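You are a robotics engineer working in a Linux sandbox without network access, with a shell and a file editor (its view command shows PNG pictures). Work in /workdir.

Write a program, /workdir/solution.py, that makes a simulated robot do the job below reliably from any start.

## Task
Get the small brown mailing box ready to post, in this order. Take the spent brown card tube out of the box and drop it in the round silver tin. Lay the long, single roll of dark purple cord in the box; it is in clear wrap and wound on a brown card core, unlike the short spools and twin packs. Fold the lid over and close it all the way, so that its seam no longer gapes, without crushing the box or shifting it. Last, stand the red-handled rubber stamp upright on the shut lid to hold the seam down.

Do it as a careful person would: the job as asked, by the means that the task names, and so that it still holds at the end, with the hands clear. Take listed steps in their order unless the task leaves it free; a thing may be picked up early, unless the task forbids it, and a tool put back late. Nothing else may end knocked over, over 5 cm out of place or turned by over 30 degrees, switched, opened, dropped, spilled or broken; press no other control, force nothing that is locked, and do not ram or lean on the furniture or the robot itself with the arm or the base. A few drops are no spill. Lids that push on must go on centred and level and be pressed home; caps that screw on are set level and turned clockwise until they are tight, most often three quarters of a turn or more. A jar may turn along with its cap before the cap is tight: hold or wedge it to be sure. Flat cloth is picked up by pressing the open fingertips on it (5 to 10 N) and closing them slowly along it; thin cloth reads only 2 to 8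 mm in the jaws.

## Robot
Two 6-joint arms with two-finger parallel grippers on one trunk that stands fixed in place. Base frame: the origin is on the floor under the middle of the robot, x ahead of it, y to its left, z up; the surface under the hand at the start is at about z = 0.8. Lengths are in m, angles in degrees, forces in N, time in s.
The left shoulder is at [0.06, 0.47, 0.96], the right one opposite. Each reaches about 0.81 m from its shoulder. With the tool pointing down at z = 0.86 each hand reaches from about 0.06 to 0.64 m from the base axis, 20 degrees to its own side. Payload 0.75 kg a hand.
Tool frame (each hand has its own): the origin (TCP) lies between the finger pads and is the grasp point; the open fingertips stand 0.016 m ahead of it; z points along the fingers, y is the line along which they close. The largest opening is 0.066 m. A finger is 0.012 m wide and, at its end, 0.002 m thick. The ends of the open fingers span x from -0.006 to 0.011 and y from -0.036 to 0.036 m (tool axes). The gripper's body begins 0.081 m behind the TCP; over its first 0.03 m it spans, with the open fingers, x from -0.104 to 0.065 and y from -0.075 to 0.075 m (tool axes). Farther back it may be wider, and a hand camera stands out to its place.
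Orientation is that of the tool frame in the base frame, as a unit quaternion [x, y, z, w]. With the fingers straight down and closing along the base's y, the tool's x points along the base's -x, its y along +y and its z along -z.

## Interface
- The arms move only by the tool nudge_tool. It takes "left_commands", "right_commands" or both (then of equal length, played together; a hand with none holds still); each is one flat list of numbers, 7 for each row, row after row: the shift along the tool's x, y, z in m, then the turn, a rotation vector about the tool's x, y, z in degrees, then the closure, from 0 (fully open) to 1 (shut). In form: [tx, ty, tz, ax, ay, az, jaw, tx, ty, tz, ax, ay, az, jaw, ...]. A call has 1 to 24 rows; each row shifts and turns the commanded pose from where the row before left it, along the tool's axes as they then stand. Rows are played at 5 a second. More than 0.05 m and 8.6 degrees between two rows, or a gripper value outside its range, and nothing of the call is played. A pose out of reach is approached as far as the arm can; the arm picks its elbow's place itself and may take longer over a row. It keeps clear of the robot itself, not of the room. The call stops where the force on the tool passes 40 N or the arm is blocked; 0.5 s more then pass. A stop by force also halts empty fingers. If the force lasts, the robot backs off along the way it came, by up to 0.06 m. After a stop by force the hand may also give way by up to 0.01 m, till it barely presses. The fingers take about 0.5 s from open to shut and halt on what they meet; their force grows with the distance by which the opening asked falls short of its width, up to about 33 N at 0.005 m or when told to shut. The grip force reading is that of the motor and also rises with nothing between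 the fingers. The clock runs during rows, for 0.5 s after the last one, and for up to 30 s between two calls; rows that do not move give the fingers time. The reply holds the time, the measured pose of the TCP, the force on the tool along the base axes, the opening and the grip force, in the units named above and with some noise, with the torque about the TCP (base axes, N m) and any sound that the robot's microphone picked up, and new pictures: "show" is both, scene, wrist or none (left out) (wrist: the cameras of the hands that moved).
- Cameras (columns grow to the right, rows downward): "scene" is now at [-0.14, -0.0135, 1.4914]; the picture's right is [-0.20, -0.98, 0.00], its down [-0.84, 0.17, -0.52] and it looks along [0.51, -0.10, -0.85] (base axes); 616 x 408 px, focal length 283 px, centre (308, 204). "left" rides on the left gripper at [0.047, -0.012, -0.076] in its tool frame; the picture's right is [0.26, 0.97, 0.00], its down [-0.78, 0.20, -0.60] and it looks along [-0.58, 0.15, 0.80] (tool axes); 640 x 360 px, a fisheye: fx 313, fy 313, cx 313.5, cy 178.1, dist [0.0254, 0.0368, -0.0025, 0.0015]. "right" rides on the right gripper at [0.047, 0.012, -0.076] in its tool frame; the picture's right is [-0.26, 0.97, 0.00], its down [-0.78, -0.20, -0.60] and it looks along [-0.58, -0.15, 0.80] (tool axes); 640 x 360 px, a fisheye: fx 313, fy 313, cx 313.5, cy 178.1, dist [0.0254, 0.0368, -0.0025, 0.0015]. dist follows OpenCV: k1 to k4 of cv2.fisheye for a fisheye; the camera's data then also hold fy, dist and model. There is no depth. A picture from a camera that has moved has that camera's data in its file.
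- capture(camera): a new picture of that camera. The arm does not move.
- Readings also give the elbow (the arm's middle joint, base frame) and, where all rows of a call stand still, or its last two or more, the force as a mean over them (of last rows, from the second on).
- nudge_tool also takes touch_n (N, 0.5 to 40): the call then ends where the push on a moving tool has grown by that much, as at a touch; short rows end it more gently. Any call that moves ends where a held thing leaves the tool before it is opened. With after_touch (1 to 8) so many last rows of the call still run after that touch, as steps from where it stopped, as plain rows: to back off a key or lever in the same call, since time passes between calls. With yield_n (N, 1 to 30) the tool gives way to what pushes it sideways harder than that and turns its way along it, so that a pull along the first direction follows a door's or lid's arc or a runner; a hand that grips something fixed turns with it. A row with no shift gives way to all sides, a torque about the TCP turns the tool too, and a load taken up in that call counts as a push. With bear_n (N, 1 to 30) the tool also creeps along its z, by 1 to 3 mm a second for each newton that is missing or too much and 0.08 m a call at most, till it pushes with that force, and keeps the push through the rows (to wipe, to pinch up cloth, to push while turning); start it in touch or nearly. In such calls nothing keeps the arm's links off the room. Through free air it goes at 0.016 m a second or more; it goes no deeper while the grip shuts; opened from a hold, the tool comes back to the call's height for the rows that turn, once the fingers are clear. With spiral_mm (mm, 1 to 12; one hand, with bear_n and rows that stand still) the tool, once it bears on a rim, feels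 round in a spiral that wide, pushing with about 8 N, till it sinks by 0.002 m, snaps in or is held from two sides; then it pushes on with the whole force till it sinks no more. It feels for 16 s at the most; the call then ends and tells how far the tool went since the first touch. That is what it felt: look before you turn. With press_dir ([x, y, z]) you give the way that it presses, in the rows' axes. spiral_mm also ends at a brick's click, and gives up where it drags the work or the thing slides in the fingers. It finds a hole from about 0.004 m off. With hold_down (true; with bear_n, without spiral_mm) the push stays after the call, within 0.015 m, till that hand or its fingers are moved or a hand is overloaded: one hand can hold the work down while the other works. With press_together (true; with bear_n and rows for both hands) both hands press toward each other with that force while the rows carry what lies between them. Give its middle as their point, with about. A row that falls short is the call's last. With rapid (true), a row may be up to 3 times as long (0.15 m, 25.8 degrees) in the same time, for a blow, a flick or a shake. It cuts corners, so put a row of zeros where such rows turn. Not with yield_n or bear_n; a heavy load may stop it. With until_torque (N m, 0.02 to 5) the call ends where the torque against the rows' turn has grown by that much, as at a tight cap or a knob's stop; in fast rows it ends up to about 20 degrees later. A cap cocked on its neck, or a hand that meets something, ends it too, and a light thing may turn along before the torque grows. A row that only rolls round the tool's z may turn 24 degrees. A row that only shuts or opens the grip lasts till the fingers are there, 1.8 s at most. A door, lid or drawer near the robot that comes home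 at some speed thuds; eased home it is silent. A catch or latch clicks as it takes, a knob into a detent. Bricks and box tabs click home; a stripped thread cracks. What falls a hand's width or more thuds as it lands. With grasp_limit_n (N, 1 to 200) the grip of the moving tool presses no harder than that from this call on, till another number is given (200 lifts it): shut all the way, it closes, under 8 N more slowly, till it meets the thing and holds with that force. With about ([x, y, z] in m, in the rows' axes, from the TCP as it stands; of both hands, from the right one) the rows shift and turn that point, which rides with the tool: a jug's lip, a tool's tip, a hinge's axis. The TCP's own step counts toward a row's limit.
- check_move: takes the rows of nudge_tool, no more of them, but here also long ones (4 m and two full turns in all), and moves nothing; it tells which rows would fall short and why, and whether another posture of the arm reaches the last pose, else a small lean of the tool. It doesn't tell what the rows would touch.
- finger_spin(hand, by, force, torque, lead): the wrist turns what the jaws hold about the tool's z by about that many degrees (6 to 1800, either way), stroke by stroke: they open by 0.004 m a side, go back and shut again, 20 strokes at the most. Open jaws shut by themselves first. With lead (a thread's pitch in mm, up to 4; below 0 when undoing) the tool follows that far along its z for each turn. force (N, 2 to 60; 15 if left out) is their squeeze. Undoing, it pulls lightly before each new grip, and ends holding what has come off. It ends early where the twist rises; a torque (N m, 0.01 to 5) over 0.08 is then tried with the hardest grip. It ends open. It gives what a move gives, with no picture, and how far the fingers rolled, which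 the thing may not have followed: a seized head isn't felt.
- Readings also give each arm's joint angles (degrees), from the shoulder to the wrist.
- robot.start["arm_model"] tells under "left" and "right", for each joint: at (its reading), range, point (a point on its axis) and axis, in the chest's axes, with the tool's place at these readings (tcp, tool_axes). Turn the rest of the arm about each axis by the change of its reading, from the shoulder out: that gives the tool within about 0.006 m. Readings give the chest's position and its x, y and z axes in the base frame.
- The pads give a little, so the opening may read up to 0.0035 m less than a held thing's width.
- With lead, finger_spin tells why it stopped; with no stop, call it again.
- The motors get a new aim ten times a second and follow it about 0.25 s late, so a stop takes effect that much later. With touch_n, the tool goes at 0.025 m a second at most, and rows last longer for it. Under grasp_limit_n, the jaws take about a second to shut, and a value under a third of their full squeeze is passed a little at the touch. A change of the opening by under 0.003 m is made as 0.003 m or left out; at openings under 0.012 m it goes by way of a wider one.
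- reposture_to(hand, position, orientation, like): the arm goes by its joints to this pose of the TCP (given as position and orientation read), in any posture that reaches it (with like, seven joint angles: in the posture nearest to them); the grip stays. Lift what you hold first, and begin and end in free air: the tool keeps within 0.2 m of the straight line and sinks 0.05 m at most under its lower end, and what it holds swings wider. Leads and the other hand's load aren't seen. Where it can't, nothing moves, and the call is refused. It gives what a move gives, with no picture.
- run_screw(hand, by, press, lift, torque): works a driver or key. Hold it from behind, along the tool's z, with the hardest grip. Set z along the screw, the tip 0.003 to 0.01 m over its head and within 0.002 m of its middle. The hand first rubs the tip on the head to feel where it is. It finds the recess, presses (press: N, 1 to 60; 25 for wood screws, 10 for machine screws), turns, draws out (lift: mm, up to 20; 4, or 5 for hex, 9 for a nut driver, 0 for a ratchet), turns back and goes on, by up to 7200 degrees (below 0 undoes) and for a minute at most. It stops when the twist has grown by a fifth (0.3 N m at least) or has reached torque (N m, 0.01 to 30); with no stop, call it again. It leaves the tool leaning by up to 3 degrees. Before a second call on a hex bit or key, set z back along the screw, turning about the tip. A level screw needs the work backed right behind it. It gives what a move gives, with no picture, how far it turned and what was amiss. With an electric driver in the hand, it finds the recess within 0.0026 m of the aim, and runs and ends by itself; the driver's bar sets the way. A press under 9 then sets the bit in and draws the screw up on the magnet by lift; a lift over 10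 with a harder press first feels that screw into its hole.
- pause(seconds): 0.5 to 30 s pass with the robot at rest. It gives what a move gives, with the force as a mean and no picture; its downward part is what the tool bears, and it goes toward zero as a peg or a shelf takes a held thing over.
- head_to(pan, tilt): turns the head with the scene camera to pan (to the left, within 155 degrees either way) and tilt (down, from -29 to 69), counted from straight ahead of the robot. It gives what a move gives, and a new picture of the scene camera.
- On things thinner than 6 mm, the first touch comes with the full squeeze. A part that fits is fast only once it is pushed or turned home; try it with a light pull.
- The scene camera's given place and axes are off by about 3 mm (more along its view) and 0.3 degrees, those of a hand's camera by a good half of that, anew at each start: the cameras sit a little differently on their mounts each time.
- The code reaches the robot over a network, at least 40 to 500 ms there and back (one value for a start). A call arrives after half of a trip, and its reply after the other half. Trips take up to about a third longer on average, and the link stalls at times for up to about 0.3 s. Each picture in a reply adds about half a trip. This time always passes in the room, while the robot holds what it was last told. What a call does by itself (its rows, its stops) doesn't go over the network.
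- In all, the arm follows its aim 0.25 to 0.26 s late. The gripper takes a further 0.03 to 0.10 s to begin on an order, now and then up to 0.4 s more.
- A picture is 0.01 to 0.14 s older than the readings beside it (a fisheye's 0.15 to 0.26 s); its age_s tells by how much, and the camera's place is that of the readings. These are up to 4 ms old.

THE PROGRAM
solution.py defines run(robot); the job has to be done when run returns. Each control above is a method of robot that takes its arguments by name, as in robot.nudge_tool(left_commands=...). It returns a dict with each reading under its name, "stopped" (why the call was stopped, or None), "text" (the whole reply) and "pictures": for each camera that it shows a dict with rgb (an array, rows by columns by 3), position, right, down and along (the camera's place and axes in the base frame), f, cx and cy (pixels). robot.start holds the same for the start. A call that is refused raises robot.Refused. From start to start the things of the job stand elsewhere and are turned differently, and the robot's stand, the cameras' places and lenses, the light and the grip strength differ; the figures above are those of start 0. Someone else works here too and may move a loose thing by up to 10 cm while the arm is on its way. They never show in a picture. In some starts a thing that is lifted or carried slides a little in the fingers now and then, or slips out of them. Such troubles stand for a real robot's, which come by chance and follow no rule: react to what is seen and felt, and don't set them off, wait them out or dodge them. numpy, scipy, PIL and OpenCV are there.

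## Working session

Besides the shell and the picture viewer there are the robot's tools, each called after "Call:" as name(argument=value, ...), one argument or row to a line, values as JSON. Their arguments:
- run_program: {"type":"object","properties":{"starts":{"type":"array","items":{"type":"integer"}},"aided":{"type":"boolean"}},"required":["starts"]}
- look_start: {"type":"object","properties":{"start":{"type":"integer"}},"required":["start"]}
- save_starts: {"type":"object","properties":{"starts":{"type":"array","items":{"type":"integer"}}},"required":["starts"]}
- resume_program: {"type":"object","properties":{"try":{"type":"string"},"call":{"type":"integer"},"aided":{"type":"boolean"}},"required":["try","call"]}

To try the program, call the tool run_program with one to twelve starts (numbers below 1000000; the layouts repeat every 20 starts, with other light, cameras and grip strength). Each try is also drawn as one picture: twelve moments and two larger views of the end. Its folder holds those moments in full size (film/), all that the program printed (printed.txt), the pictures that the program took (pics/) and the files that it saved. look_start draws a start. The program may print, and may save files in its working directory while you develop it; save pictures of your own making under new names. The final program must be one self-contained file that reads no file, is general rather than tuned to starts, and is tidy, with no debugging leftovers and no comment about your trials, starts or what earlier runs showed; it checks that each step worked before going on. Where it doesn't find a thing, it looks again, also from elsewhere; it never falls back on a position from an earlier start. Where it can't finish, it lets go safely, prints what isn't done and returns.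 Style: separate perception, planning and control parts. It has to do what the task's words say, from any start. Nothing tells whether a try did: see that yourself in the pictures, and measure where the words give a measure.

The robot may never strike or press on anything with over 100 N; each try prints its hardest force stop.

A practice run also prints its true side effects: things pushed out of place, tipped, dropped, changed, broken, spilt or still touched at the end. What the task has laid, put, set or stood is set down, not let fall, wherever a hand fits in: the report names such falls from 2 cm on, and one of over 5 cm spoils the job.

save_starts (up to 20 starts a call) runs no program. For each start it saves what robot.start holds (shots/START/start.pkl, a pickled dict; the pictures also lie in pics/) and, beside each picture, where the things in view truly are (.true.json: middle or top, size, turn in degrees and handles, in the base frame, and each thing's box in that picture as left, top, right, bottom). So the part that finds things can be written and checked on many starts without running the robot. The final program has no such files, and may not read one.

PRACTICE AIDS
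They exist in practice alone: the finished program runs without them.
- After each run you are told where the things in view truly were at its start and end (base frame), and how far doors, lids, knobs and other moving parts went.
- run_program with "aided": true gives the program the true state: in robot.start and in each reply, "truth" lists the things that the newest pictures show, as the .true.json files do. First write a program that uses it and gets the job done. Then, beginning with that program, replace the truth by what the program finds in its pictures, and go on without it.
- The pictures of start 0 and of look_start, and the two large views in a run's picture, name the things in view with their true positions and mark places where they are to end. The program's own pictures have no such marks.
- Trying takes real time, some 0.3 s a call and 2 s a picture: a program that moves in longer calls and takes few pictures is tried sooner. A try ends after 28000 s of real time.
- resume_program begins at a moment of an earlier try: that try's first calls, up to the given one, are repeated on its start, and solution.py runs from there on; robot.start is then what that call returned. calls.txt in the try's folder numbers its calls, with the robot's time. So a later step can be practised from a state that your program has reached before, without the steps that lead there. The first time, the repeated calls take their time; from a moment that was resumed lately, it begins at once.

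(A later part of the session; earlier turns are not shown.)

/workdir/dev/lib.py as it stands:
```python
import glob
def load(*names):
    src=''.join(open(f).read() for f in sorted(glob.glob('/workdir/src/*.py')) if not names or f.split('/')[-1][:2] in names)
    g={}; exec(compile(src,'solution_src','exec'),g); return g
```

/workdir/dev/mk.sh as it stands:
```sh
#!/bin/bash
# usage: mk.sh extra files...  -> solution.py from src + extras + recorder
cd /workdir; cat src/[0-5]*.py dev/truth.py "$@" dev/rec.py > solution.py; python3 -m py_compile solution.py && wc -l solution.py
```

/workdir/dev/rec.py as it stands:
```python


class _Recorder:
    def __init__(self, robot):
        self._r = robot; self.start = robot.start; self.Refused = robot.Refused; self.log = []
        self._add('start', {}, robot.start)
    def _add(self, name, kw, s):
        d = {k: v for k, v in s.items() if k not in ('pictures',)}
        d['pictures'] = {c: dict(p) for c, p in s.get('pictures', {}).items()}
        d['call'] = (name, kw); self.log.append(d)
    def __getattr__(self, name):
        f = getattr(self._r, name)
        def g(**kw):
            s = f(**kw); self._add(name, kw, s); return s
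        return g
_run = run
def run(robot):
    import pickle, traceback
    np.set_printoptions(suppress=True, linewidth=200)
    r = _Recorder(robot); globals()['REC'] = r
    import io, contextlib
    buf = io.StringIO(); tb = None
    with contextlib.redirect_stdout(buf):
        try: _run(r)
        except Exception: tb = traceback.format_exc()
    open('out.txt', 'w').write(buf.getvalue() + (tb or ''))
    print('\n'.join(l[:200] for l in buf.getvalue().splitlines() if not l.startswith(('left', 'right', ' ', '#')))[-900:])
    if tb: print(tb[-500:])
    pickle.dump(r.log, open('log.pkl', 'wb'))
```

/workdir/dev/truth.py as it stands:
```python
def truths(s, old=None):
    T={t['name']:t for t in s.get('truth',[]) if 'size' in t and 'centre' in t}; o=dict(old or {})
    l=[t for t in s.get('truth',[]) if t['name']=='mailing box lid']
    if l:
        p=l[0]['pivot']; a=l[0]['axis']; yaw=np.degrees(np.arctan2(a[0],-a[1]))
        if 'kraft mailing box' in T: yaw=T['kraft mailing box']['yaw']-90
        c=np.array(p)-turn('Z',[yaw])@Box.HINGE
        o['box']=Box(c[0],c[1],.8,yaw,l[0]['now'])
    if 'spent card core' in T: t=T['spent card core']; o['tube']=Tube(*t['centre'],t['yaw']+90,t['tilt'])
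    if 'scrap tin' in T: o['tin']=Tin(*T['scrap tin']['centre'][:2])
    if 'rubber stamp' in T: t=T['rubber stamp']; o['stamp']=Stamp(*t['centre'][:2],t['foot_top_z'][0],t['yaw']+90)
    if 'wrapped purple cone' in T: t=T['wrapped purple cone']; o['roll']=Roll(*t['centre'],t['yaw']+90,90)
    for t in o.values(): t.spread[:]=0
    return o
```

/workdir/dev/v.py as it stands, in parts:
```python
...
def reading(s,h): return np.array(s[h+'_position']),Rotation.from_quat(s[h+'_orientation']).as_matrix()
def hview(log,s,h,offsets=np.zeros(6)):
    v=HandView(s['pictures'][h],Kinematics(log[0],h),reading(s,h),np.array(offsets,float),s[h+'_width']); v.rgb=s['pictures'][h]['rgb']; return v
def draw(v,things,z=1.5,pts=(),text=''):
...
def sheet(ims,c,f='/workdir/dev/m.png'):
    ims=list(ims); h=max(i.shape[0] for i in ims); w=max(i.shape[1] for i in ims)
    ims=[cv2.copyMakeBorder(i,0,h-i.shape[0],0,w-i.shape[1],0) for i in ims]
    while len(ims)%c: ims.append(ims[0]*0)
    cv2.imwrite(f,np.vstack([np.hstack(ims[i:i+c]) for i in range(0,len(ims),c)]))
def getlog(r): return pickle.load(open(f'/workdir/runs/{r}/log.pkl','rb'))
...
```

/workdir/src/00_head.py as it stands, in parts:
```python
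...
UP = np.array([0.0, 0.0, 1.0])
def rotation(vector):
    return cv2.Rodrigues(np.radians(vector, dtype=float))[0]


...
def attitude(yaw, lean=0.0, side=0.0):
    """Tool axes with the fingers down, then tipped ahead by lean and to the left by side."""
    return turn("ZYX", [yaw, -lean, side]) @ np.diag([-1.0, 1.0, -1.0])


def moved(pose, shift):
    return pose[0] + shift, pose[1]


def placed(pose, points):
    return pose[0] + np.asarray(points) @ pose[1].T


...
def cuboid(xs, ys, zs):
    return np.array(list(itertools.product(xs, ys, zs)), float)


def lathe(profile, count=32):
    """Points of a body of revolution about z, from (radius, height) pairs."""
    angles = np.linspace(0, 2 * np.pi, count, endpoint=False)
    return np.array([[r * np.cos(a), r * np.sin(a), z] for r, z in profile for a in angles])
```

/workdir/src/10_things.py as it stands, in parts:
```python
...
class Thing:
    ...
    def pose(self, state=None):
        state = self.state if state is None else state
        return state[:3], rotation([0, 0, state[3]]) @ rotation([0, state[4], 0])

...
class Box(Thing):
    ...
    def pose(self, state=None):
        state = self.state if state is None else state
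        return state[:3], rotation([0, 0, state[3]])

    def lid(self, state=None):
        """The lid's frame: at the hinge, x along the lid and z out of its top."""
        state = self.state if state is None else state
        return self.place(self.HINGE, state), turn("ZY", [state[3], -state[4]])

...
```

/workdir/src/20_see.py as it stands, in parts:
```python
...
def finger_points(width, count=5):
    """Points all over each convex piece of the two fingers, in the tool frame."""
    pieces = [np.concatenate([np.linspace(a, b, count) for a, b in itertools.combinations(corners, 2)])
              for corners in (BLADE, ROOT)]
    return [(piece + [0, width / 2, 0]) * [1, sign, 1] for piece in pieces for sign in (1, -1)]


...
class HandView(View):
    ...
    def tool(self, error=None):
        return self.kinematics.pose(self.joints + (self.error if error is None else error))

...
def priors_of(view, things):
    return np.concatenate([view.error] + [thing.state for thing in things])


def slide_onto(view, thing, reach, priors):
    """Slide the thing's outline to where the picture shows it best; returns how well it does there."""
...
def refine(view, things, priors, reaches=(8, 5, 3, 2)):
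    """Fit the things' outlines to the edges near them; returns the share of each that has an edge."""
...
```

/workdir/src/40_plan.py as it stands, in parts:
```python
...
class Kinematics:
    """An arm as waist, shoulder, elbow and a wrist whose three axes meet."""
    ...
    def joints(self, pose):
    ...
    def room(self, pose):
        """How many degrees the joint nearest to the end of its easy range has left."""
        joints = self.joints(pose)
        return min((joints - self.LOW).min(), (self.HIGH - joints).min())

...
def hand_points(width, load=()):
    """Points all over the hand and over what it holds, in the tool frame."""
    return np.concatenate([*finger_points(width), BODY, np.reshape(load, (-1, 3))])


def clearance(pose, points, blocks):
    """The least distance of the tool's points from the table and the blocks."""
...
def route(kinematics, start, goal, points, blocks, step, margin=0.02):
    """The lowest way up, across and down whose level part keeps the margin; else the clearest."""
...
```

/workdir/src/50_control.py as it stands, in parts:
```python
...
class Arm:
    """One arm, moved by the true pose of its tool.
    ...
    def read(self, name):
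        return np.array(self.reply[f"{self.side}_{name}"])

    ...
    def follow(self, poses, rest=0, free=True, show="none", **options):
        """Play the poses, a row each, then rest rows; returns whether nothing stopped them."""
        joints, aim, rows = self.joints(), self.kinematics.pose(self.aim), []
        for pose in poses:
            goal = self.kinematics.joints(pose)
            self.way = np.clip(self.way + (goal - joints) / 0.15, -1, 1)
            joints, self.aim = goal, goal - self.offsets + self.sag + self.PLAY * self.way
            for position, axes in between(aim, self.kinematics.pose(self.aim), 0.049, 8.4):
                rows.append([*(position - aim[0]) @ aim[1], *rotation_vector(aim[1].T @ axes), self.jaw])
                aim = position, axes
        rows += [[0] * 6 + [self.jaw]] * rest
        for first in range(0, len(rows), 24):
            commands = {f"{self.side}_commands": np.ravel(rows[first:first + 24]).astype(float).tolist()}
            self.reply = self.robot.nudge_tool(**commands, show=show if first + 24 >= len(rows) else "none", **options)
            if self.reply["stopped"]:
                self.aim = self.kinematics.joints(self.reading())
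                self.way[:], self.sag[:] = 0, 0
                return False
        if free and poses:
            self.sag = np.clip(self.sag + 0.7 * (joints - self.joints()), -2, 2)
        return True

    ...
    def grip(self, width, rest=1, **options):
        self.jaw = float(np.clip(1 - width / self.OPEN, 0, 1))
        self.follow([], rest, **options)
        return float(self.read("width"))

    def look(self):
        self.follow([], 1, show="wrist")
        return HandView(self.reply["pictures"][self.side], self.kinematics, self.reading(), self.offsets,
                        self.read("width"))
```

```bash
cd /workdir && cat > dev/exp5.py <<'E'
def tr(s, *names):
    for t in s.get('truth', []):
        if t['name'] in names and 'centre' in t: print('  truth', t['name'], t['centre'], t.get('yaw'), t.get('tilt'), t.get('now'))
def calib(A, things):
    v = A.look(); best = None
    for roll in range(-8, 9, 4):
        v.error = np.r_[0., 0, 0, 0, 0, roll]; v.spread = np.array([1.5, 1.5, 2, 2, 2, 2.])
        sc = slide_onto(v, things[0], 36, priors_of(v, things[:1]))
        if best is None or sc > best[0]: best = (sc, v.error.copy())
    v.error = best[1]; pr = priors_of(v, things); pr[:6] = 0; v.spread = np.array([1.5, 1.5, 2, 2, 2, 4.])
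    refine(v, things[:1], pr[:11], (10, 8, 5)); q = refine(v, things, pr)
    A.offsets = v.error.copy(); print(' calib', A.side, A.offsets.round(1), np.round(q, 2))
def st(A, goal, tag=''):
    p, R = A.pose(); print(A.side, tag, p.round(4), 'err', ((p - goal[0]) * 1e3).round(1), 'room %.0f' % A.kinematics.room(goal), 'F', A.read('force'), 'w', A.read('width'), A.read('finger_force'), A.reply['stopped'] or '', [l for l in A.reply['text'].splitlines() if 'sound' in l.lower() or 'hear' in l.lower()])
def blocks(T, *skip): return [b for k, t in T.items() if k not in skip for b in t.blocks()]
def travel(A, goal, T, load=(), skip=()):
    A.follow(route(A.kinematics, A.pose(), goal, hand_points(A.read('width'), load), blocks(T, *skip), 0.03)); st(A, goal, 'travel')
def go(A, goal, **kw):
    A.go(goal, **kw); st(A, goal, 'go')
def best(A, p, atts, pts, bl):
    o = []
    for a in atts:
        g = (p, attitude(*a))
        if min(A.kinematics.room(g), A.kinematics.room(moved(g, UP * .05))) > 0: o.append((min(clearance(g, pts, bl), .012) - abs(a[2]) * 1.5e-4 - abs(a[1] - 10) * 3e-5, a, g))
    c, a, g = max(o, key=lambda x: x[0]); print(' best', a, round(clearance(g, pts, bl), 4)); return g
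def touch(A, p, att, T):
    A.grip(0, grasp_limit_n=5); g = (p + [0, 0, 0.04], att); travel(A, g, T); go(A, moved(g, -UP * .01), step=0.005)
    A.go(moved(g, -UP * .035), step=0.004, touch_n=3, free=False); tip = placed(A.pose(), finger_points(0)[0])[:, 2].min(); st(A, g, 'touch'); print('touch', A.side, round(tip - p[2], 4), A.reply['stopped'])
    A.follow([], rest=3); st(A, g, 'after')
    go(A, g); A.grip(0.066, grasp_limit_n=200)
def run(robot):
    L, R = Arm(robot, 'left'), Arm(robot, 'right'); T = truths(robot.start); P = lambda *a: np.array(a, float)
    travel(L, (P(0.22, 0.45, 1.05), attitude(0)), T); b = T['box'].state[:3] * [1, 1, 0]
    travel(R, (b + [0.02, -0.12, 0.95], attitude(90, 20)), T); calib(R, [T['box']])
    for k in range(3):
        T = truths(R.reply, T); p = T['tube'].state[:3] + [0, 0, 0.012]
        g = best(R, p, itertools.product(range(50, 140, 10), range(6, 50, 8), (-8, 0, 8, 16)), hand_points(0.038), blocks(T, 'tube')); R.grip(0.038)
        travel(R, moved(g, -g[1][:, 2] * 0.055), T); go(R, moved(g, -g[1][:, 2] * 0.035), rest=1, show='wrist'); tr(R.reply, 'spent card core')
        if np.linalg.norm(truths(R.reply, T)['tube'].state[:2] - p[:2]) < .003: break
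    go(R, g, step=0.006, rest=1, show='wrist')
    R.grip(0, grasp_limit_n=5, rest=2, show='wrist'); st(R, g, 'grip')
    go(R, moved(g, UP * 0.06), rest=1, show='wrist'); tr(R.reply, 'spent card core')
    t = T['tin'].state[:3]; h = int(np.degrees(np.arctan2(t[1] + .47, t[0] - .06))); g = best(R, t + [0, 0, 0.05], itertools.product([h], range(10, 50, 5), [0]), hand_points(0.035), blocks(T, 'tube'))
    travel(R, moved(g, UP * 0.06), T, lathe([(.012, .04)]), skip=['tube']); go(R, moved(g, UP * 0.05), rest=1, show='both'); tr(R.reply, 'spent card core', 'scrap tin'); go(R, g, rest=1, show='wrist'); tr(R.reply, 'spent card core')
    R.grip(0.035, rest=2); st(R, g, 'open'); go(R, moved(g, UP * 0.05), rest=1, show='both'); tr(R.reply, 'spent card core', 'scrap tin'); R.grip(0.066, grasp_limit_n=200); del T['tube']
    travel(R, (b + [0.02, -0.12, 0.95], attitude(90, 20)), T); calib(R, [T['box']])
    touch(R, b + [0.01, 0, 0.804], attitude(95, 25 + b[1] * 100, 8), T)
    travel(R, (P(0.22, -0.45, 1.05), attitude(0)), T)
    travel(L, (b + [0.02, 0.12, 0.95], attitude(-90, 20)), T); calib(L, [T['box']])
    touch(L, b + [0.01, 0, 0.804], attitude(-95, 20, -8), T)
    g = (T['roll'].state[:3] + [0, 0, 0.006], attitude(0, 20))
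    travel(L, moved(g, P(-0.09, 0, 0.12)), T); L.look()
    for k in range(2):
        T = truths(L.reply, T); T.pop('tube', 0); g = (T['roll'].state[:3] + [0, 0, 0.006], attitude(T['roll'].state[3], 20))
        travel(L, moved(g, -g[1][:, 2] * 0.06), T); go(L, moved(g, -g[1][:, 2] * 0.035), rest=1, show='wrist'); tr(L.reply, 'wrapped purple cone')
        if np.linalg.norm(truths(L.reply, T)['roll'].state[:2] - g[0][:2]) < .003: break
    go(L, g, step=0.006, rest=1)
    L.grip(0, grasp_limit_n=12, rest=2); st(L, g, 'grip'); go(L, moved(g, UP * 0.06), rest=1, show='wrist'); tr(L.reply, 'wrapped purple cone')
    g = (b + [0.008, 0, 0.828], attitude(-90, 20, -8)); print(' clear', clearance(g, hand_points(0.05), T['box'].blocks()))
    travel(L, moved(g, UP * 0.06), T, cuboid((-.054, .054), (-.02, .02), (-.02, .03)), skip=['roll']); go(L, moved(g, UP * 0.05), rest=1, show='both'); tr(L.reply, 'wrapped purple cone'); go(L, g, step=0.006, rest=1, show='wrist'); tr(L.reply, 'wrapped purple cone')
    L.grip(0.052, rest=2); go(L, moved(g, UP * 0.06), rest=1, show='both'); tr(L.reply, 'wrapped purple cone', 'kraft mailing box'); L.grip(0.066, grasp_limit_n=200)
    travel(L, (b + [0.02, 0.12, 0.95], attitude(-90, 20)), T); calib(L, [T['box']])
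    travel(L, (P(0.22, 0.45, 1.05), attitude(0)), T)
E
dev/mk.sh dev/exp5.py
```

```text
649 solution.py
```

Call:
run_program(
  starts=[0,5],
  aided=true,
)

```text
start 0: the program ran to its end; ended at 118 s after 53 calls; force stops 0; side effects: none; picture: runs/008_start0/film.png
truly, at the start (base frame, m): spent card core middle [0.39, 0.0, 0.825], turned -90.0 degrees; scrap tin top [0.449, -0.274, 0.804], turned -103.0 degrees; wrapped purple cone middle [0.444, 0.176, 0.815], turned -90.0 degrees; mailing box top [0.39, 0.0, 0.804], turned 90.0 degrees; mailing box lid middle [0.318, 0.0, 0.901], turned to 110.0 degrees (shut 0.0, open 115.0); rubber stamp middle [0.276, -0.201, 0.839], turned -111.0 degrees; mailing box top top [0.314, 0.0, 0.905], turned 90.0 degrees; kraft mailing box middle [0.39, 0.0, 0.821], turned 90.0 degrees; scrap tin middle [0.449, -0.274, 0.825], turned -103.0 degrees; bench scale tare button middle [0.544, -0.255, 0.819], slid to -0.0 (shut 0.0, open 0.002); whale-fall blue cord spool middle [0.603, 0.089, 0.922], turned -90.0 degrees; prussian blue cord spool middle [0.603, 0.118, 0.922], turned -90.0 degrees; jade blue cord spool middle [0.603, 0.059, 0.922], turned -90.0 degrees; iceland blue cord spool middle [0.603, 0.148, 0.922], turned -90.0 degrees; navy twin pack middle [0.562, -0.06, 0.814], turned -93.0 degrees; kraft sample tray middle [0.62, 0.08, 0.944], turned -90.0 degrees
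truly, at the end (base frame, m): spent card core middle [0.445, -0.274, 0.825], turned 177.0 degrees; scrap tin top [0.449, -0.274, 0.804], turned -103.0 degrees; wrapped purple cone middle [0.402, -0.008, 0.817], turned 177.0 degrees; mailing box top [0.412, -0.002, 0.804], turned 95.0 degrees; mailing box lid middle [0.336, -0.009, 0.899], turned to 115.0 degrees (shut 0.0, open 115.0); rubber stamp middle [0.276, -0.201, 0.839], turned -111.0 degrees; mailing box top top [0.331, -0.01, 0.903], turned 95.0 degrees; sponge middle [0.32, -0.6, 0.816]; scrap tin middle [0.449, -0.274, 0.825], turned -103.0 degrees; spray bottle trigger middle [0.388, -0.807, 1.025], turned to -0.0 degrees (shut 0.0, open 20.0); empty bobbin middle [0.535, 0.545, 0.822], turned 110.0 degrees; empty bobbin middle [0.525, 0.59, 0.822], turned 70.0 degrees; wrapped ivory spool middle [0.554, 0.444, 0.814], turned 46.0 degrees; wrapped coral spool middle [0.538, 0.336, 0.814], turned 72.0 degrees; wrapped lilac spool middle [0.527, 0.292, 0.814], turned 174.0 degrees; red cord sample sachet middle [0.55, -0.565, 0.801], turned -86.0 degrees
truly, parts that move: mailing box lid turns from 0 (shut) to 115 (open) degrees: 110 at the start, 110 to 115 on the way, 115 at the end; bench scale tare button slides from 0 (shut) to 2 (open) mm: -0 at the start, -0 to -0 on the way, -0 at the end; spray bottle trigger turns from 0 (shut) to 20 (open) degrees: -0 at the start, -0 to -0 on the way, -0 at the end
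touch right 0.0043 stopped in row 4 (right hand): the force on the tool changed by as much as was asked; the commanded pose now lies on the row's line, as far along as the tool got
touch left -0.0044 stopped in row 6 (left hand): the force on the tool changed by as much as was asked; the commanded pose now lies on the row's line, as far along as the tool got

start 5: the program ran to its end; ended at 111 s after 50 calls; force stops 1, the hardest at 40 N; side effects: mailer was pushed out of place; picture: runs/008_start5/film.png
truly, at the start (base frame, m): spent card core middle [0.39, 0.1, 0.825], turned -90.0 degrees; scrap tin top [0.412, -0.088, 0.804], turned -139.0 degrees; wrapped purple cone middle [0.444, 0.276, 0.815], turned -90.0 degrees; mailing box top [0.39, 0.1, 0.804], turned 90.0 degrees; mailing box lid middle [0.318, 0.1, 0.901], turned to 110.0 degrees (shut 0.0, open 115.0); rubber stamp middle [0.3, -0.183, 0.839], turned 72.0 degrees; mailing box top top [0.314, 0.1, 0.905], turned 90.0 degrees; scrap tin middle [0.412, -0.088, 0.825], turned -139.0 degrees; kraft mailing box middle [0.39, 0.1, 0.821], turned 90.0 degrees; whale-fall blue cord spool middle [0.603, 0.189, 0.922], turned -90.0 degrees; prussian blue cord spool middle [0.603, 0.218, 0.922], turned -90.0 degrees; jade blue cord spool middle [0.603, 0.159, 0.922], turned -90.0 degrees; bench scale tare button middle [0.544, -0.155, 0.819], slid to -0.0 (shut 0.0, open 0.002); iceland blue cord spool middle [0.603, 0.248, 0.922], turned -90.0 degrees; moonlight blue cord spool middle [0.632, 0.188, 0.956], turned -90.0 degrees; wave blue cord spool middle [0.632, 0.218, 0.956], turned -90.0 degrees
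truly, at the end (base frame, m): spent card core middle [0.4, -0.099, 0.825], turned -158.0 degrees; scrap tin top [0.412, -0.088, 0.804], turned -139.0 degrees; wrapped purple cone middle [0.37, 0.048, 0.826], turned 31.0 degrees; mailing box top [0.379, 0.041, 0.804], turned 86.0 degrees; mailing box lid middle [0.302, 0.047, 0.899], turned to 115.0 degrees (shut 0.0, open 115.0); rubber stamp middle [0.3, -0.183, 0.839], turned 72.0 degrees; mailing box top top [0.297, 0.047, 0.903], turned 86.0 degrees; sponge middle [0.32, -0.5, 0.816]; spray bottle trigger middle [0.388, -0.707, 1.025], turned to -0.0 degrees (shut 0.0, open 20.0); spray bottle middle [0.42, -0.725, 0.935], turned -30.0 degrees; wrapped lilac spool middle [0.527, 0.391, 0.814], turned 174.0 degrees; wrapped coral spool middle [0.538, 0.436, 0.814], turned 72.0 degrees; red cord sample sachet middle [0.55, -0.465, 0.801], turned -86.0 degrees; green cord sample sachet middle [0.54, -0.545, 0.801], turned -96.0 degrees; wrapped ivory spool middle [0.554, 0.543, 0.814], turned 46.0 degrees; blossom twin pack middle [0.585, 0.489, 0.814], turned -52.0 degrees
truly, parts that move: mailing box lid turns from 0 (shut) to 115 (open) degrees: 110 at the start, 110 to 115 on the way, 115 at the end; bench scale tare button slides from 0 (shut) to 2 (open) mm: -0 at the start, -0 to -0 on the way, -0 at the end; spray bottle trigger turns from 0 (shut) to 20 (open) degrees: -0 at the start, -0 to -0 on the way, -0 at the end
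touch right 0.003 stopped in row 1 (right hand): the force on the tool changed by as much as was asked; the commanded pose now lies on the row's line, as far along as the tool got
touch left 0.0058 stopped in row 2 (left hand): the force on the tool changed by as much as was asked; the commanded pose now lies on the row's line, as far along as the tool got
```

```bash
cd /workdir && cat runs/008_start0/out.txt | cut -c1-190; echo; grep -v travel runs/008_start5/out.txt | cut -c1-190
```

```text
left travel [0.2188 0.4511 1.0484] err [-1.2  1.1 -1.6] room 25 F [ 8.2 -2.5  7.5] w 0.066 0.0  []
right travel [ 0.4088 -0.1205  0.947 ] err [-1.2 -0.5 -3. ] room 44 F [-1.1  0.   5.5] w 0.066 0.0  []
 calib right [ 0.2 -1.   1.6  0.5 -2.5  4.7] [0.99]
 best (120, 22, 0) 0.0112
right travel [ 0.4009 -0.0165  0.8882] err [0.6 1.3 0.2] room 22 F [-19.2 -18.9  -1.6] w 0.038 0.1  []
right go [ 0.3967 -0.012   0.8687] err [ 0.2 -0.7 -0.7] room 20 F [5.1 5.4 5.8] w 0.038 0.1  []
  truth spent card core [0.39, 0.0, 0.825] -90.0 0 None
right go [ 0.3889 -0.0015  0.8346] err [-1.1 -1.5 -2.4] room 17 F [-2.6 -5.1  4.4] w 0.038 0.0  []
right grip [0.3886 0.0003 0.8343] err [-1.4  0.3 -2.7] room 17 F [5.1 4.4 5.5] w 0.0224 6.3  []
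right go [0.3907 0.0012 0.8896] err [ 0.7  1.2 -7.4] room 19 F [ 0.7  1.4 -6.5] w 0.0224 6.6  []
  truth spent card core [0.39, 0.001, 0.88] -89.0 0 None
 best (26, 10, 0) 0.0075
right travel [ 0.4464 -0.274   0.911 ] err [-2.6 -0.   1. ] room 42 F [17.   9.2 -0.3] w 0.0224 6.5  []
right go [ 0.4477 -0.2746  0.9039] err [-1.3 -0.6  3.9] room 41 F [-2.1 -1.3  4.8] w 0.0224 6.8  []
  truth spent card core [0.447, -0.275, 0.9] 177.0 10 None
  truth scrap tin [0.449, -0.274, 0.825] -103.0 0 None
right go [ 0.4492 -0.2724  0.8517] err [0.2 1.6 1.7] room 32 F [4.7 1.1 6.9] w 0.0224 6.9  []
  truth spent card core [0.448, -0.273, 0.847] 177.0 10 None
right open [ 0.4484 -0.2725  0.8497] err [-0.6  1.5 -0.3] room 32 F [-3.6 -3.2  2.1] w 0.0354 0.1  []
right go [ 0.4503 -0.274   0.8968] err [ 1.3  0.  -3.2] room 41 F [-2.  -0.3 -9.7] w 0.0354 0.1  []
  truth spent card core [0.445, -0.274, 0.825] 177.0 0 None
  truth scrap tin [0.449, -0.274, 0.825] -103.0 0 None
right travel [ 0.4107 -0.1203  0.9537] err [ 0.7 -0.3  3.7] room 44 F [-14.4 -11.6  -3.8] w 0.066 0.0  []
 calib right [ 0.4 -1.   1.4 -0.1 -2.2  5.2] [0.95]
right travel [0.4015 0.0002 0.8445] err [1.5 0.2 0.5] room 19 F [-16.1 -17.7   1.8] w 0.0 25.7  []
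right go [ 0.3996 -0.0009  0.8334] err [-0.4 -0.9 -0.6] room 18 F [4.6 4.  6. ] w 0.0 25.3  []
right touch [0.3993 0.0001 0.8274] err [ -0.7   0.1 -16.6] room 19 F [ 1.8  1.5 -0.6] w 0.0 25.4 stopped in row 4 (right hand): the force on the tool changed by as much as was asked; the com
touch right 0.0043 stopped in row 4 (right hand): the force on the tool changed by as much as was asked; the commanded pose now lies on the row's line, as far along as the tool got
right after [ 0.3993 -0.      0.8275] err [ -0.7  -0.  -16.5] room 19 F [ 0.2  1.8 -0.1] w 0.0 25.3  []
right go [ 0.3982 -0.0024  0.8349] err [-1.8 -2.4 -9.1] room 19 F [-3.5 -3.  -8.5] w 0.0 26.1  []
right travel [ 0.2176 -0.451   1.0537] err [-2.4 -1.   3.7] room 25 F [9.2 2.9 6.2] w 0.066 0.0  []
left travel [0.407  0.1145 0.945 ] err [-3.  -5.5 -5. ] room 44 F [-14.2  11.9  -2.4] w 0.066 0.1  []
 calib left [-0.4  0.4  0.1  0.   1.6  0.2] [0.84]
left travel [ 0.3969 -0.0019  0.8414] err [-3.1 -1.9 -2.6] room 17 F [-17.8  20.   -0.1] w 0.0004 0.1  []
left go [0.4    0.0005 0.8327] err [ 0.   0.5 -1.3] room 16 F [ 3.9 -5.5  5.3] w 0.0004 0.0  []
left touch [0.3996 0.001  0.819 ] err [ -0.4   1.  -25. ] room 17 F [-10.6  12.7  -1.1] w 0.0004 0.0 stopped in row 6 (left hand): the force on the tool changed by as much as was asked; the 
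touch left -0.0044 stopped in row 6 (left hand): the force on the tool changed by as much as was asked; the commanded pose now lies on the row's line, as far along as the tool got
left after [0.3997 0.0009 0.8192] err [ -0.3   0.9 -24.8] room 17 F [-9.2  8.9 -1.1] w 0.0004 0.1  []
left go [0.3993 0.0019 0.8347] err [-0.7  1.9 -9.3] room 17 F [-2.5  3.2 -8.4] w 0.0004 0.1  []
left travel [0.3525 0.1755 0.9438] err [-1.5 -0.5  2.8] room 43 F [ 10.1 -12.8   0.9] w 0.0658 0.0  []
left travel [0.4245 0.1769 0.8831] err [1.1 0.9 5.7] room 34 F [-11.1  10.2   1.7] w 0.0658 0.1  []
left go [0.433  0.1749 0.8558] err [ 0.9 -1.1  1.9] room 31 F [-11.6  10.1   1.8] w 0.0658 0.1  []
  truth wrapped purple cone [0.497, 0.198, 0.812] 103.0 91 None
left travel [0.5159 0.2017 0.8709] err [-1.1 -0.9 -3.5] room 0 F [-23.3  10.3  -1.7] w 0.0658 0.0  []
left go [0.5084 0.1981 0.8513] err [-0.3 -2.6  0.4] room 8 F [ 28.3 -13.2   3.3] w 0.0658 0.0  []
  truth wrapped purple cone [0.497, 0.198, 0.812] 103.0 91 None
left go [0.496  0.1978 0.8183] err [-1.  -0.2  0.3] room 11 F [18.5 -9.8 -0.7] w 0.0658 0.0  []
left grip [0.4958 0.1978 0.8183] err [-1.2 -0.2  0.3] room 11 F [ 3.4 -0.8 -0.2] w 0.0429 9.4  []
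left go [0.496  0.1992 0.8684] err [-1.   1.2 -9.6] room 11 F [-4.4  1.5 -8.7] w 0.0429 9.3  []
  truth wrapped purple cone [0.497, 0.2, 0.863] 104.0 92 None
 clear 0.0013249439828159106
left travel [0.3985 0.0022 0.8885] err [0.5 2.2 0.5] room 21 F [ 9.3 -9.9  3. ] w 0.0429 9.8  []
left go [ 0.3984 -0.0006  0.8832] err [ 0.4 -0.6  5.2] room 21 F [ 4.1 -4.4  4. ] w 0.0428 9.9  []
  truth wrapped purple cone [0.404, -0.007, 0.879] 177.0 93 None
left go [ 0.3991 -0.001   0.8313] err [ 1.1 -1.   3.3] room 17 F [ 4.5 -4.7  4.3] w 0.0428 10.0  []
  truth wrapped purple cone [0.405, -0.008, 0.827] 177.0 93 None
left go [0.3979 0.0013 0.8802] err [-0.1  1.3 -7.8] room 21 F [-2.1  2.7 -8.2] w 0.0517 0.1  []
  truth wrapped purple cone [0.402, -0.008, 0.817] 177.0 91 None
  truth kraft mailing box [0.412, -0.002, 0.821] 95.0 0 None
left travel [0.4094 0.1219 0.951 ] err [-0.6  1.9  1. ] room 44 F [ 15.8 -12.5   2.3] w 0.0658 0.1  []
 calib left [-0.3  0.7 -0.4  0.8  0.8 -3.1] [0.91]
left travel [0.2175 0.4504 1.0536] err [-2.5  0.4  3.6] room 25 F [9.1 0.4 6.1] w 0.0658 0.1  []

 calib right [ 1.8 -0.8  1.2 -3.2 -2.6 -1.3] [0.88]
 best (120, 38, -8) 0.0084
right go [0.3959 0.0816 0.866 ] err [-0.6  2.5  1.7] room 11 F [-22.  -24.   -0.2] w 0.0381 0.0  []
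  truth spent card core [0.39, 0.1, 0.825] -90.0 0 None
right go [0.3899 0.0997 0.8371] err [-0.1 -0.3  0.1] room 5 F [-4.2 -7.8  3.3] w 0.0381 0.0  []
right grip [0.3901 0.1008 0.8368] err [ 0.1  0.8 -0.2] room 5 F [-3.1 -3.8  3. ] w 0.0231 4.2  []
right go [0.3871 0.0985 0.8819] err [ -2.9  -1.5 -15.1] room 2 F [-3.9 -3.7 -8.6] w 0.0231 4.6  []
  truth spent card core [0.388, 0.097, 0.871] -91.0 1 None
 best (47, 10, 0) 0.0076
right go [ 0.4124 -0.0884  0.9063] err [ 0.4 -0.4  6.3] room 35 F [5.6 3.7 6. ] w 0.0227 6.0  []
  truth spent card core [0.407, -0.092, 0.897] -162.0 28 None
  truth scrap tin [0.412, -0.088, 0.825] -139.0 0 None
right go [ 0.4116 -0.0871  0.8551] err [-0.4  0.9  5.1] room 31 F [4.4 2.4 6.8] w 0.0227 5.4  []
  truth spent card core [0.406, -0.09, 0.845] -161.0 28 None
right open [ 0.4107 -0.0877  0.8519] err [-1.3  0.3  1.9] room 31 F [-7.5 -8.6  1.4] w 0.0345 0.0  []
right go [ 0.4115 -0.0873  0.893 ] err [-0.5  0.7 -7. ] room 35 F [ 1.3  2.1 -8.1] w 0.0345 0.0  []
  truth spent card core [0.4, -0.099, 0.825] -158.0 0 None
  truth scrap tin [0.412, -0.088, 0.825] -139.0 0 None
 calib right [ 1.4 -0.2  0.7 -2.4 -2.3 -2.2] [0.95]
right go [0.3995 0.1005 0.829 ] err [-0.5  0.5 -5. ] room -5 F [23.6 26.7 -3.6] w 0.0 12.1  []
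right touch [0.3994 0.1002 0.8257] err [ -0.6   0.2 -18.3] room -6 F [-5.8 -5.5 -1.2] w 0.0 12.5 stopped in row 1 (right hand): the force on the tool changed by as much as was asked; the com
touch right 0.003 stopped in row 1 (right hand): the force on the tool changed by as much as was asked; the commanded pose now lies on the row's line, as far along as the tool got
right after [0.3998 0.1009 0.8243] err [ -0.2   0.9 -19.7] room -6 F [ 4.1  6.  -2.1] w 0.0 11.7  []
right go [0.3994 0.1004 0.8303] err [ -0.6   0.4 -13.7] room -6 F [-13.6 -13.7   1.6] w 0.0 0.0 stopped in row 2 (right hand): the force on the tool passed its limit at 40 N (the readings ar
 calib left [ 2.9 -0.2  2.5  2.6 -1.9 -4.3] [0.3]
left go [0.3996 0.1006 0.8313] err [-0.4  0.6 -2.7] room 29 F [-11.2   9.2   3.1] w 0.0 0.0  []
left touch [0.3988 0.1005 0.8292] err [ -1.2   0.5 -14.8] room 30 F [-8.3  7.  -2.3] w 0.0 0.0 stopped in row 2 (left hand): the force on the tool changed by as much as was asked; the comman
touch left 0.0058 stopped in row 2 (left hand): the force on the tool changed by as much as was asked; the commanded pose now lies on the row's line, as far along as the tool got
left after [0.399  0.1004 0.8294] err [ -1.    0.4 -14.6] room 30 F [-6.8  6.4 -1.9] w 0.0 0.1  []
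left go [0.4014 0.0996 0.8404] err [ 1.4 -0.4 -3.6] room 30 F [-0.4  0.1 -8. ] w 0.0 0.0  []
left go [0.4334 0.2763 0.8551] err [1.3 0.3 1.2] room 22 F [-6.8  3.5  3.9] w 0.0656 0.1  []
  truth wrapped purple cone [0.444, 0.276, 0.815] -90.0 91 None
left go [0.4438 0.2769 0.8207] err [-0.2  0.9 -0.3] room 17 F [-8.9  4.4  4.7] w 0.0656 0.5  []
left grip [0.4469 0.276  0.8216] err [ 2.9 -0.   0.6] room 17 F [-6.8  5.5  1.8] w 0.0352 9.6  []
left go [0.4424 0.2767 0.877 ] err [-1.6  0.7 -4. ] room 27 F [  0.1   0.5 -10.2] w 0.0317 9.1  []
  truth wrapped purple cone [0.436, 0.257, 0.867] -93.0 93 None
 clear -0.0013125994270208607
left go [0.3979 0.1004 0.8773] err [-0.1  0.4 -0.7] room 35 F [ 4.2 -2.4  5.5] w 0.0317 9.5  []
  truth wrapped purple cone [0.383, 0.074, 0.872] 171.0 89 None
left go [0.3998 0.0941 0.8439] err [ 1.8 -5.9 15.9] room 30 F [-3.4  2.6 15.1] w 0.0315 9.3  []
  truth wrapped purple cone [0.385, 0.067, 0.838] 179.0 114 None
left go [0.3988 0.1033 0.8723] err [  0.8   3.3 -15.7] room 35 F [-0.3  0.6 -8.4] w 0.0515 0.0  []
  truth wrapped purple cone [0.37, 0.048, 0.826] 31.0 91 None
  truth kraft mailing box [0.379, 0.041, 0.821] 86.0 0 None
 calib left [-1.2 -0.  -0.1  0.5 -0.6 -0.6] [0.83]
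```

```bash
cd /workdir && python3 - <<'E'
import sys; sys.path.insert(0,'dev')
from v import *
log=getlog('008_start0'); last=None; ims=[]
for i,s in enumerate(log):
    if s['pictures']:
        t=truths(s); cur={k:v.state.round(3).tolist() for k,v in t.items() if k in('box','roll')}
        if cur!=last: print(i,list(s['pictures']),cur)
        last=cur
L=[(i,s) for i,s in enumerate(log) if 'left' in s['pictures']]
print([i for i,s in L])
for i,s in (L[1],L[2],L[3],L[4],L[5],L[7]):
    T=truths(s,truths(log[0])); v=hview(log,s,'left',[-.4,.8,-.6,.8,1,-3.4]); ims.append(draw(v,[T['box'],T['roll']],1.,text=str(i),pts=[v.tool()[0]]))
sheet(ims,3)
print(log[-1]['text'])
E
```

```text
0 ['scene', 'right', 'left'] {'box': [0.39, 0.0, 0.8, 0.0, 110.0], 'roll': [0.444, 0.176, 0.815, 0.0, 90.0]}
8 ['right'] {'box': [0.39, 0.0, 0.8, 0.0, 110.1], 'roll': [0.444, 0.176, 0.815, 0.0, 90.0]}
27 ['left'] {'box': [0.404, -0.001, 0.8, 4.0, 113.3], 'roll': [0.444, 0.176, 0.815, 0.0, 90.0]}
36 ['left'] {'box': [0.412, -0.002, 0.8, 5.0, 115.0], 'roll': [0.444, 0.176, 0.815, 0.0, 90.0]}
38 ['left'] {'box': [0.412, -0.002, 0.8, 5.0, 115.0], 'roll': [0.497, 0.198, 0.812, 193.0, 90.0]}
41 ['left'] {'box': [0.412, -0.002, 0.8, 5.143, 115.0], 'roll': [0.497, 0.198, 0.812, 193.0, 90.0]}
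44 ['left'] {'box': [0.412, -0.002, 0.8, 5.143, 115.0], 'roll': [0.497, 0.2, 0.863, 194.0, 90.0]}
46 ['scene', 'left'] {'box': [0.412, -0.002, 0.8, 5.0, 115.0], 'roll': [0.404, -0.007, 0.879, 267.0, 90.0]}
47 ['left'] {'box': [0.412, -0.002, 0.8, 5.0, 115.0], 'roll': [0.405, -0.008, 0.827, 267.0, 90.0]}
49 ['scene', 'left'] {'box': [0.412, -0.002, 0.8, 5.0, 115.0], 'roll': [0.402, -0.008, 0.817, 267.0, 90.0]}
[0, 27, 36, 38, 41, 44, 46, 47, 49, 52]
clock: 117.6
left_position: [0.2178, 0.4486, 1.0535]
left_orientation: [0.021, 0.999, -0.018, 0.021]
left_force: [9.1, 0.4, 6.1]
left_torque: [-0.15, -0.3, -0.05]
left_width: 0.0658
left_finger_force: 0.1
left_joint angles: [5.5, -40.2, 0.0, 125.3, 1.8, 92.5, 3.1]
left_elbow: [-0.088, 0.4839, 1.2281]
right_position: [0.2144, -0.4529, 1.0572]
right_orientation: [-0.041, 0.999, 0.009, -0.01]
right_force: [-0.3, -0.2, -0.1]
right_torque: [0.02, 0.04, 0.06]
right_width: 0.066
right_finger_force: 0.1
right_joint angles: [5.0, -38.4, 0.0, 123.7, 1.1, 95.9, 0.3]
right_elbow: [-0.079, -0.482, 1.232]
left joints allow a turn about the tool's z of: [170.0, -170.0]
chest position: [0.0001, 0.0003, 0.9599]
chest axes: [[1.0, 0.0, 0.0], [0.0, 1.0, 0.0], [0.0, 0.0, 1.0]]
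head pan, tilt: [-11.4, 58.4]
```

View /workdir/dev/m.png

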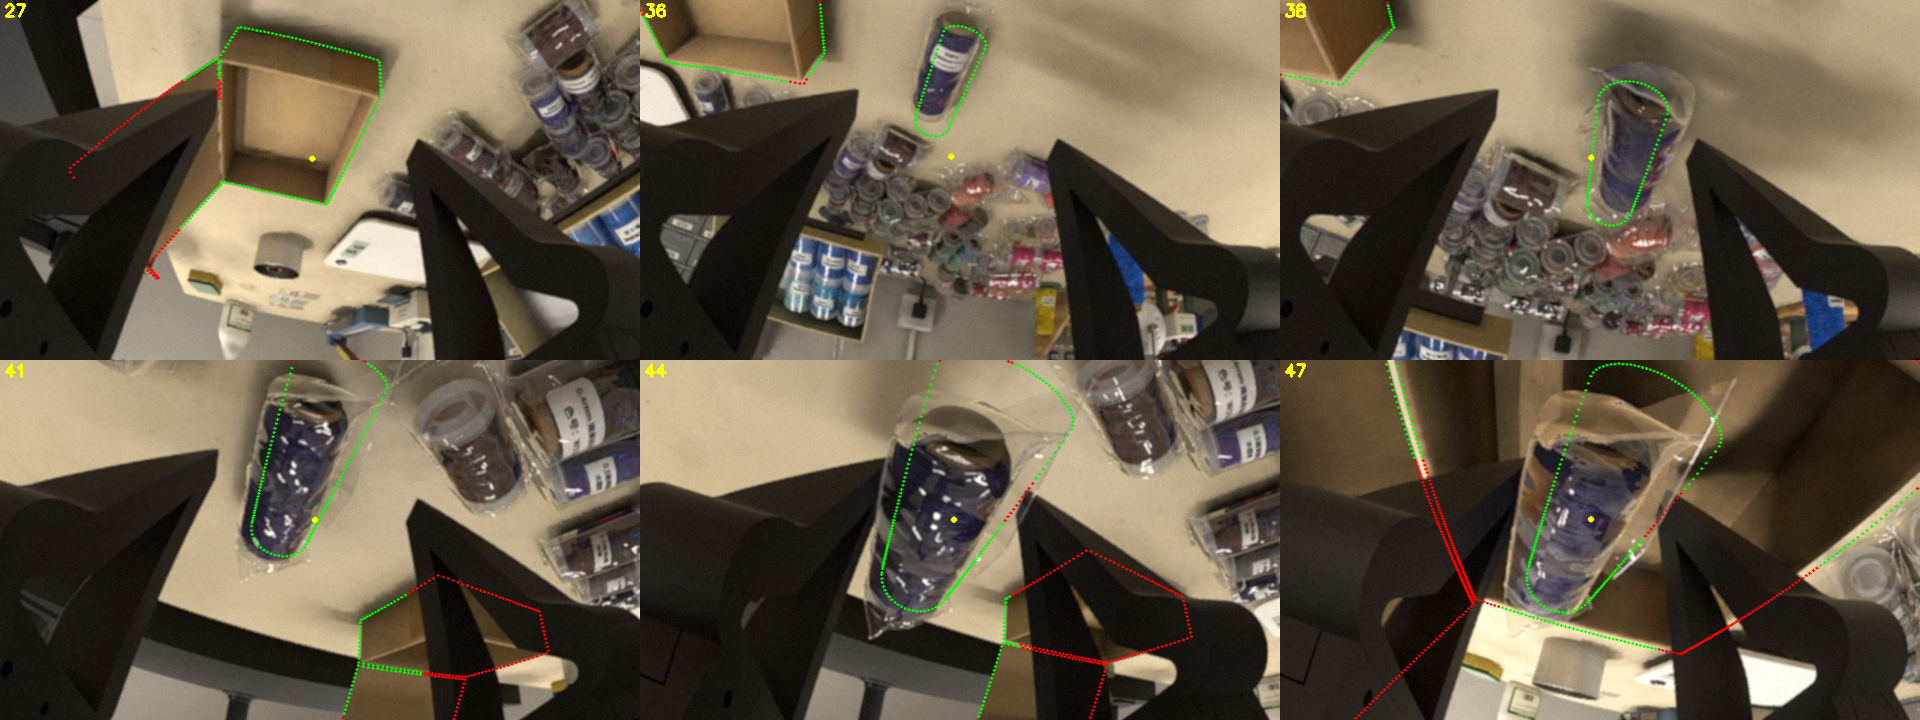

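```bash
cd /workdir && python3 - <<'E'
import sys; sys.path.insert(0,'dev')
from v import *
def replay(log,h,off,idx,T,skip=()):
    K=Kinematics(log[0],h); aim=reading(log[0],h)
    for i,s in enumerate(log[1:],1):
        name,kw=s['call']
        if h+'_commands' not in kw: continue
        rows=np.reshape(kw[h+'_commands'],(-1,7)); out=[]
        for r in rows:
            aim=(aim[0]+aim[1]@r[:3],aim[1]@rotation(r[3:6])); P=K.pose(K.joints(aim)+off)
            pts=hand_points(s[h+'_width']); c=[clearance(P,pts,[b]) for b in T['box'].blocks()]; out.append('%.0f/%d'%(min(c)*1e3,np.argmin(c)))
        if s['stopped']: aim=reading(s,h)
        P=K.pose(K.joints(reading(s,h))+off); c=[clearance(P,pts,[b]) for b in T['box'].blocks()]
        if i in idx: print(i,' '.join(out),'| end %.1f/%d'%(min(c)*1e3,np.argmin(c)),P[0].round(3))
log=getlog('008_start0'); replay(log,'right',np.array([.3,-1,1.5,0,-2.3,5.2]),range(4,26),truths(log[0]))
log=getlog('007_start0'); replay(log,'right',np.array([.3,-1,1.5,0,-2.3,5.2]),range(3,9),truths(log[0]))
E
```

```text
4 84/6 | end 82.1/6 [ 0.409 -0.118  0.948]
5 83/6 71/6 63/6 54/3 42/6 28/6 28/6 | end 30.0/6 [ 0.401 -0.017  0.889]
6 15/6 10/6 10/6 | end 14.2/6 [ 0.397 -0.012  0.869]
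7 10/6 10/6 9/6 9/6 9/6 8/0 8/0 | end 10.3/6 [ 0.389 -0.002  0.835]
8 8/0 8/0 | end 9.8/6 [0.389 0.    0.835]
9 6/6 6/6 12/6 19/6 26/6 33/6 41/6 41/6 | end 26.3/6 [0.391 0.001 0.89 ]
10 52/6 59/6 64/2 63/2 64/2 69/3 76/3 86/3 100/2 105/0 105/0 104/0 103/0 102/0 101/0 101/0 | end 92.8/0 [ 0.447 -0.274  0.912]
11 85/0 80/0 80/0 | end 85.7/0 [ 0.448 -0.275  0.905]
12 72/0 63/0 54/0 45/0 36/0 27/0 27/0 | end 33.4/0 [ 0.45  -0.273  0.852]
13 27/0 27/0 | end 31.4/0 [ 0.449 -0.273  0.85 ]
14 49/0 58/0 66/0 75/0 83/0 92/0 92/0 | end 78.5/0 [ 0.451 -0.274  0.898]
15 92/0 | end 79.4/0 [ 0.451 -0.274  0.898]
16 92/0 85/0 90/0 94/0 99/0 104/0 109/0 108/3 100/5 88/6 75/6 75/6 | end 77.0/6 [ 0.411 -0.121  0.954]
17 75/6 | end 76.9/6 [ 0.411 -0.12   0.954]
18 100/6 | end 100.9/6 [ 0.411 -0.119  0.955]
19 100/6 81/3 60/3 44/3 31/6 22/6 19/0 19/0 | end 20.5/2 [ 0.402 -0.     0.844]
20 11/0 6/0 3/0 | end 9.6/0 [ 0.4   -0.001  0.833]
21 -1/0 -2/0 -4/0 -7/0 -11/0 -14/0 -18/0 | end 3.7/0 [ 0.4   -0.     0.827]
22 4/0 4/0 4/0 | end 3.8/0 [ 0.4   -0.001  0.827]
23 21/2 20/6 | end 11.2/0 [ 0.399 -0.003  0.835]
24 0/2 | end -0.5/2 [ 0.4   -0.001  0.841]
25 2/2 9/2 33/2 58/2 76/6 92/6 113/6 137/6 161/5 185/5 208/5 220/0 227/0 233/0 237/0 239/0 239/0 237/0 234/0 234/0 | end 234.5/0 [ 0.218 -0.451  1.053]
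3 73/6 | end 71.7/6 [ 0.409 -0.119  0.95 ]
4 79/6 | end 77.5/6 [ 0.409 -0.119  0.948]
5 79/6 57/6 42/6 29/6 10/5 1/5 1/5 | end -0.4/5 [ 0.387 -0.029  0.869]
6 -1/5 -0/5 -1/5 -1/5 | end -0.6/5 [ 0.391 -0.015  0.849]
7 -1/5 -1/5 -0/5 1/5 1/0 1/0 | end -0.6/5 [0.395 0.001 0.837]
8 1/5 1/5 | end 0.6/5 [0.393 0.002 0.83 ]
```

```bash
cd /workdir && sed -n '1,/^def touch/p' dev/exp5.py | sed '$d' > dev/common.py && cat >> dev/common.py <<'E'
P = lambda *a: np.array(a, float)
def model(robot):
    print(' arm_model' , 'arm_model' in robot.start)
E
cat > dev/exp6.py <<'E'
def run(robot):
    model(robot)
    L, R = Arm(robot, 'left'), Arm(robot, 'right'); T = truths(robot.head_to(pan=0, tilt=52)); T.pop('tube', 0); B = T['box']; b = B.state[:3] * [1, 1, 0]
    travel(L, (b + [0.01, 0.12, 0.95], attitude(-90, 20)), T); calib(L, [B])
    L.grip(0, grasp_limit_n=5)
    g = (b + [-0.02, 0.15, 0.84], attitude(-55, 25)); travel(L, g, T); tipz = placed(g, finger_points(0)[0])[:, 2].min() - g[0][2]
    for d in (0.008, 0.0, -0.006, -0.012, -0.02):
        go(L, (np.r_[g[0][:2], 0.8 - tipz + d], g[1]), step=0.004, free=d > 0.005, rest=1); print('tip', d, round(L.pose()[0][2] + tipz - 0.8, 4), L.read('force'))
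    go(L, g)
    A = attitude(-40, 25); tip = A @ P(0.004, 0, 0.018)
    def at(angle, r=0.088, above=0.002):
        s = B.state.copy(); s[4] = angle
        return placed(B.lid(s), P(r, 0, above)) - tip, A
    travel(L, at(132), T); ang = 132
    for to in (105, 85, 60, 35, 15, 6, 0):
        L.follow([at(a) for a in np.linspace(ang, to, 2 + int(abs(to - ang) / 5))[1:]], rest=1, free=False, show='both'); ang = to; st(L, at(to), 'lid %d' % to); tr(L.reply, 'mailing box lid', 'kraft mailing box')
    go(L, at(0, above=0.03), rest=2, show='both'); tr(L.reply, 'mailing box lid', 'kraft mailing box')
    for d in (-0.004, -0.012):
        go(L, at(0, above=d), step=0.005, rest=2, free=False, show='scene'); tr(L.reply, 'mailing box lid', 'kraft mailing box'); print(' ', L.reply['text'].splitlines()[0])
        go(L, at(0, above=0.04), rest=2, show='scene'); tr(L.reply, 'mailing box lid', 'kraft mailing box')
    L.grip(0.066); travel(L, (b + [0.03, 0.12, 0.93], attitude(-90, 20)), T); L.look(); robot.pause(seconds=10); L.look(); tr(L.reply, 'mailing box lid', 'kraft mailing box')
    travel(L, (P(0.22, 0.45, 1.05), attitude(0)), T)
E
dev/mk.sh dev/common.py dev/exp6.py; tail -3 runs/008_start0/calls.txt
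```

```text
636 solution.py
51 112.6 s nudge_tool
52 113.4 s nudge_tool
53 117.6 s nudge_tool
```

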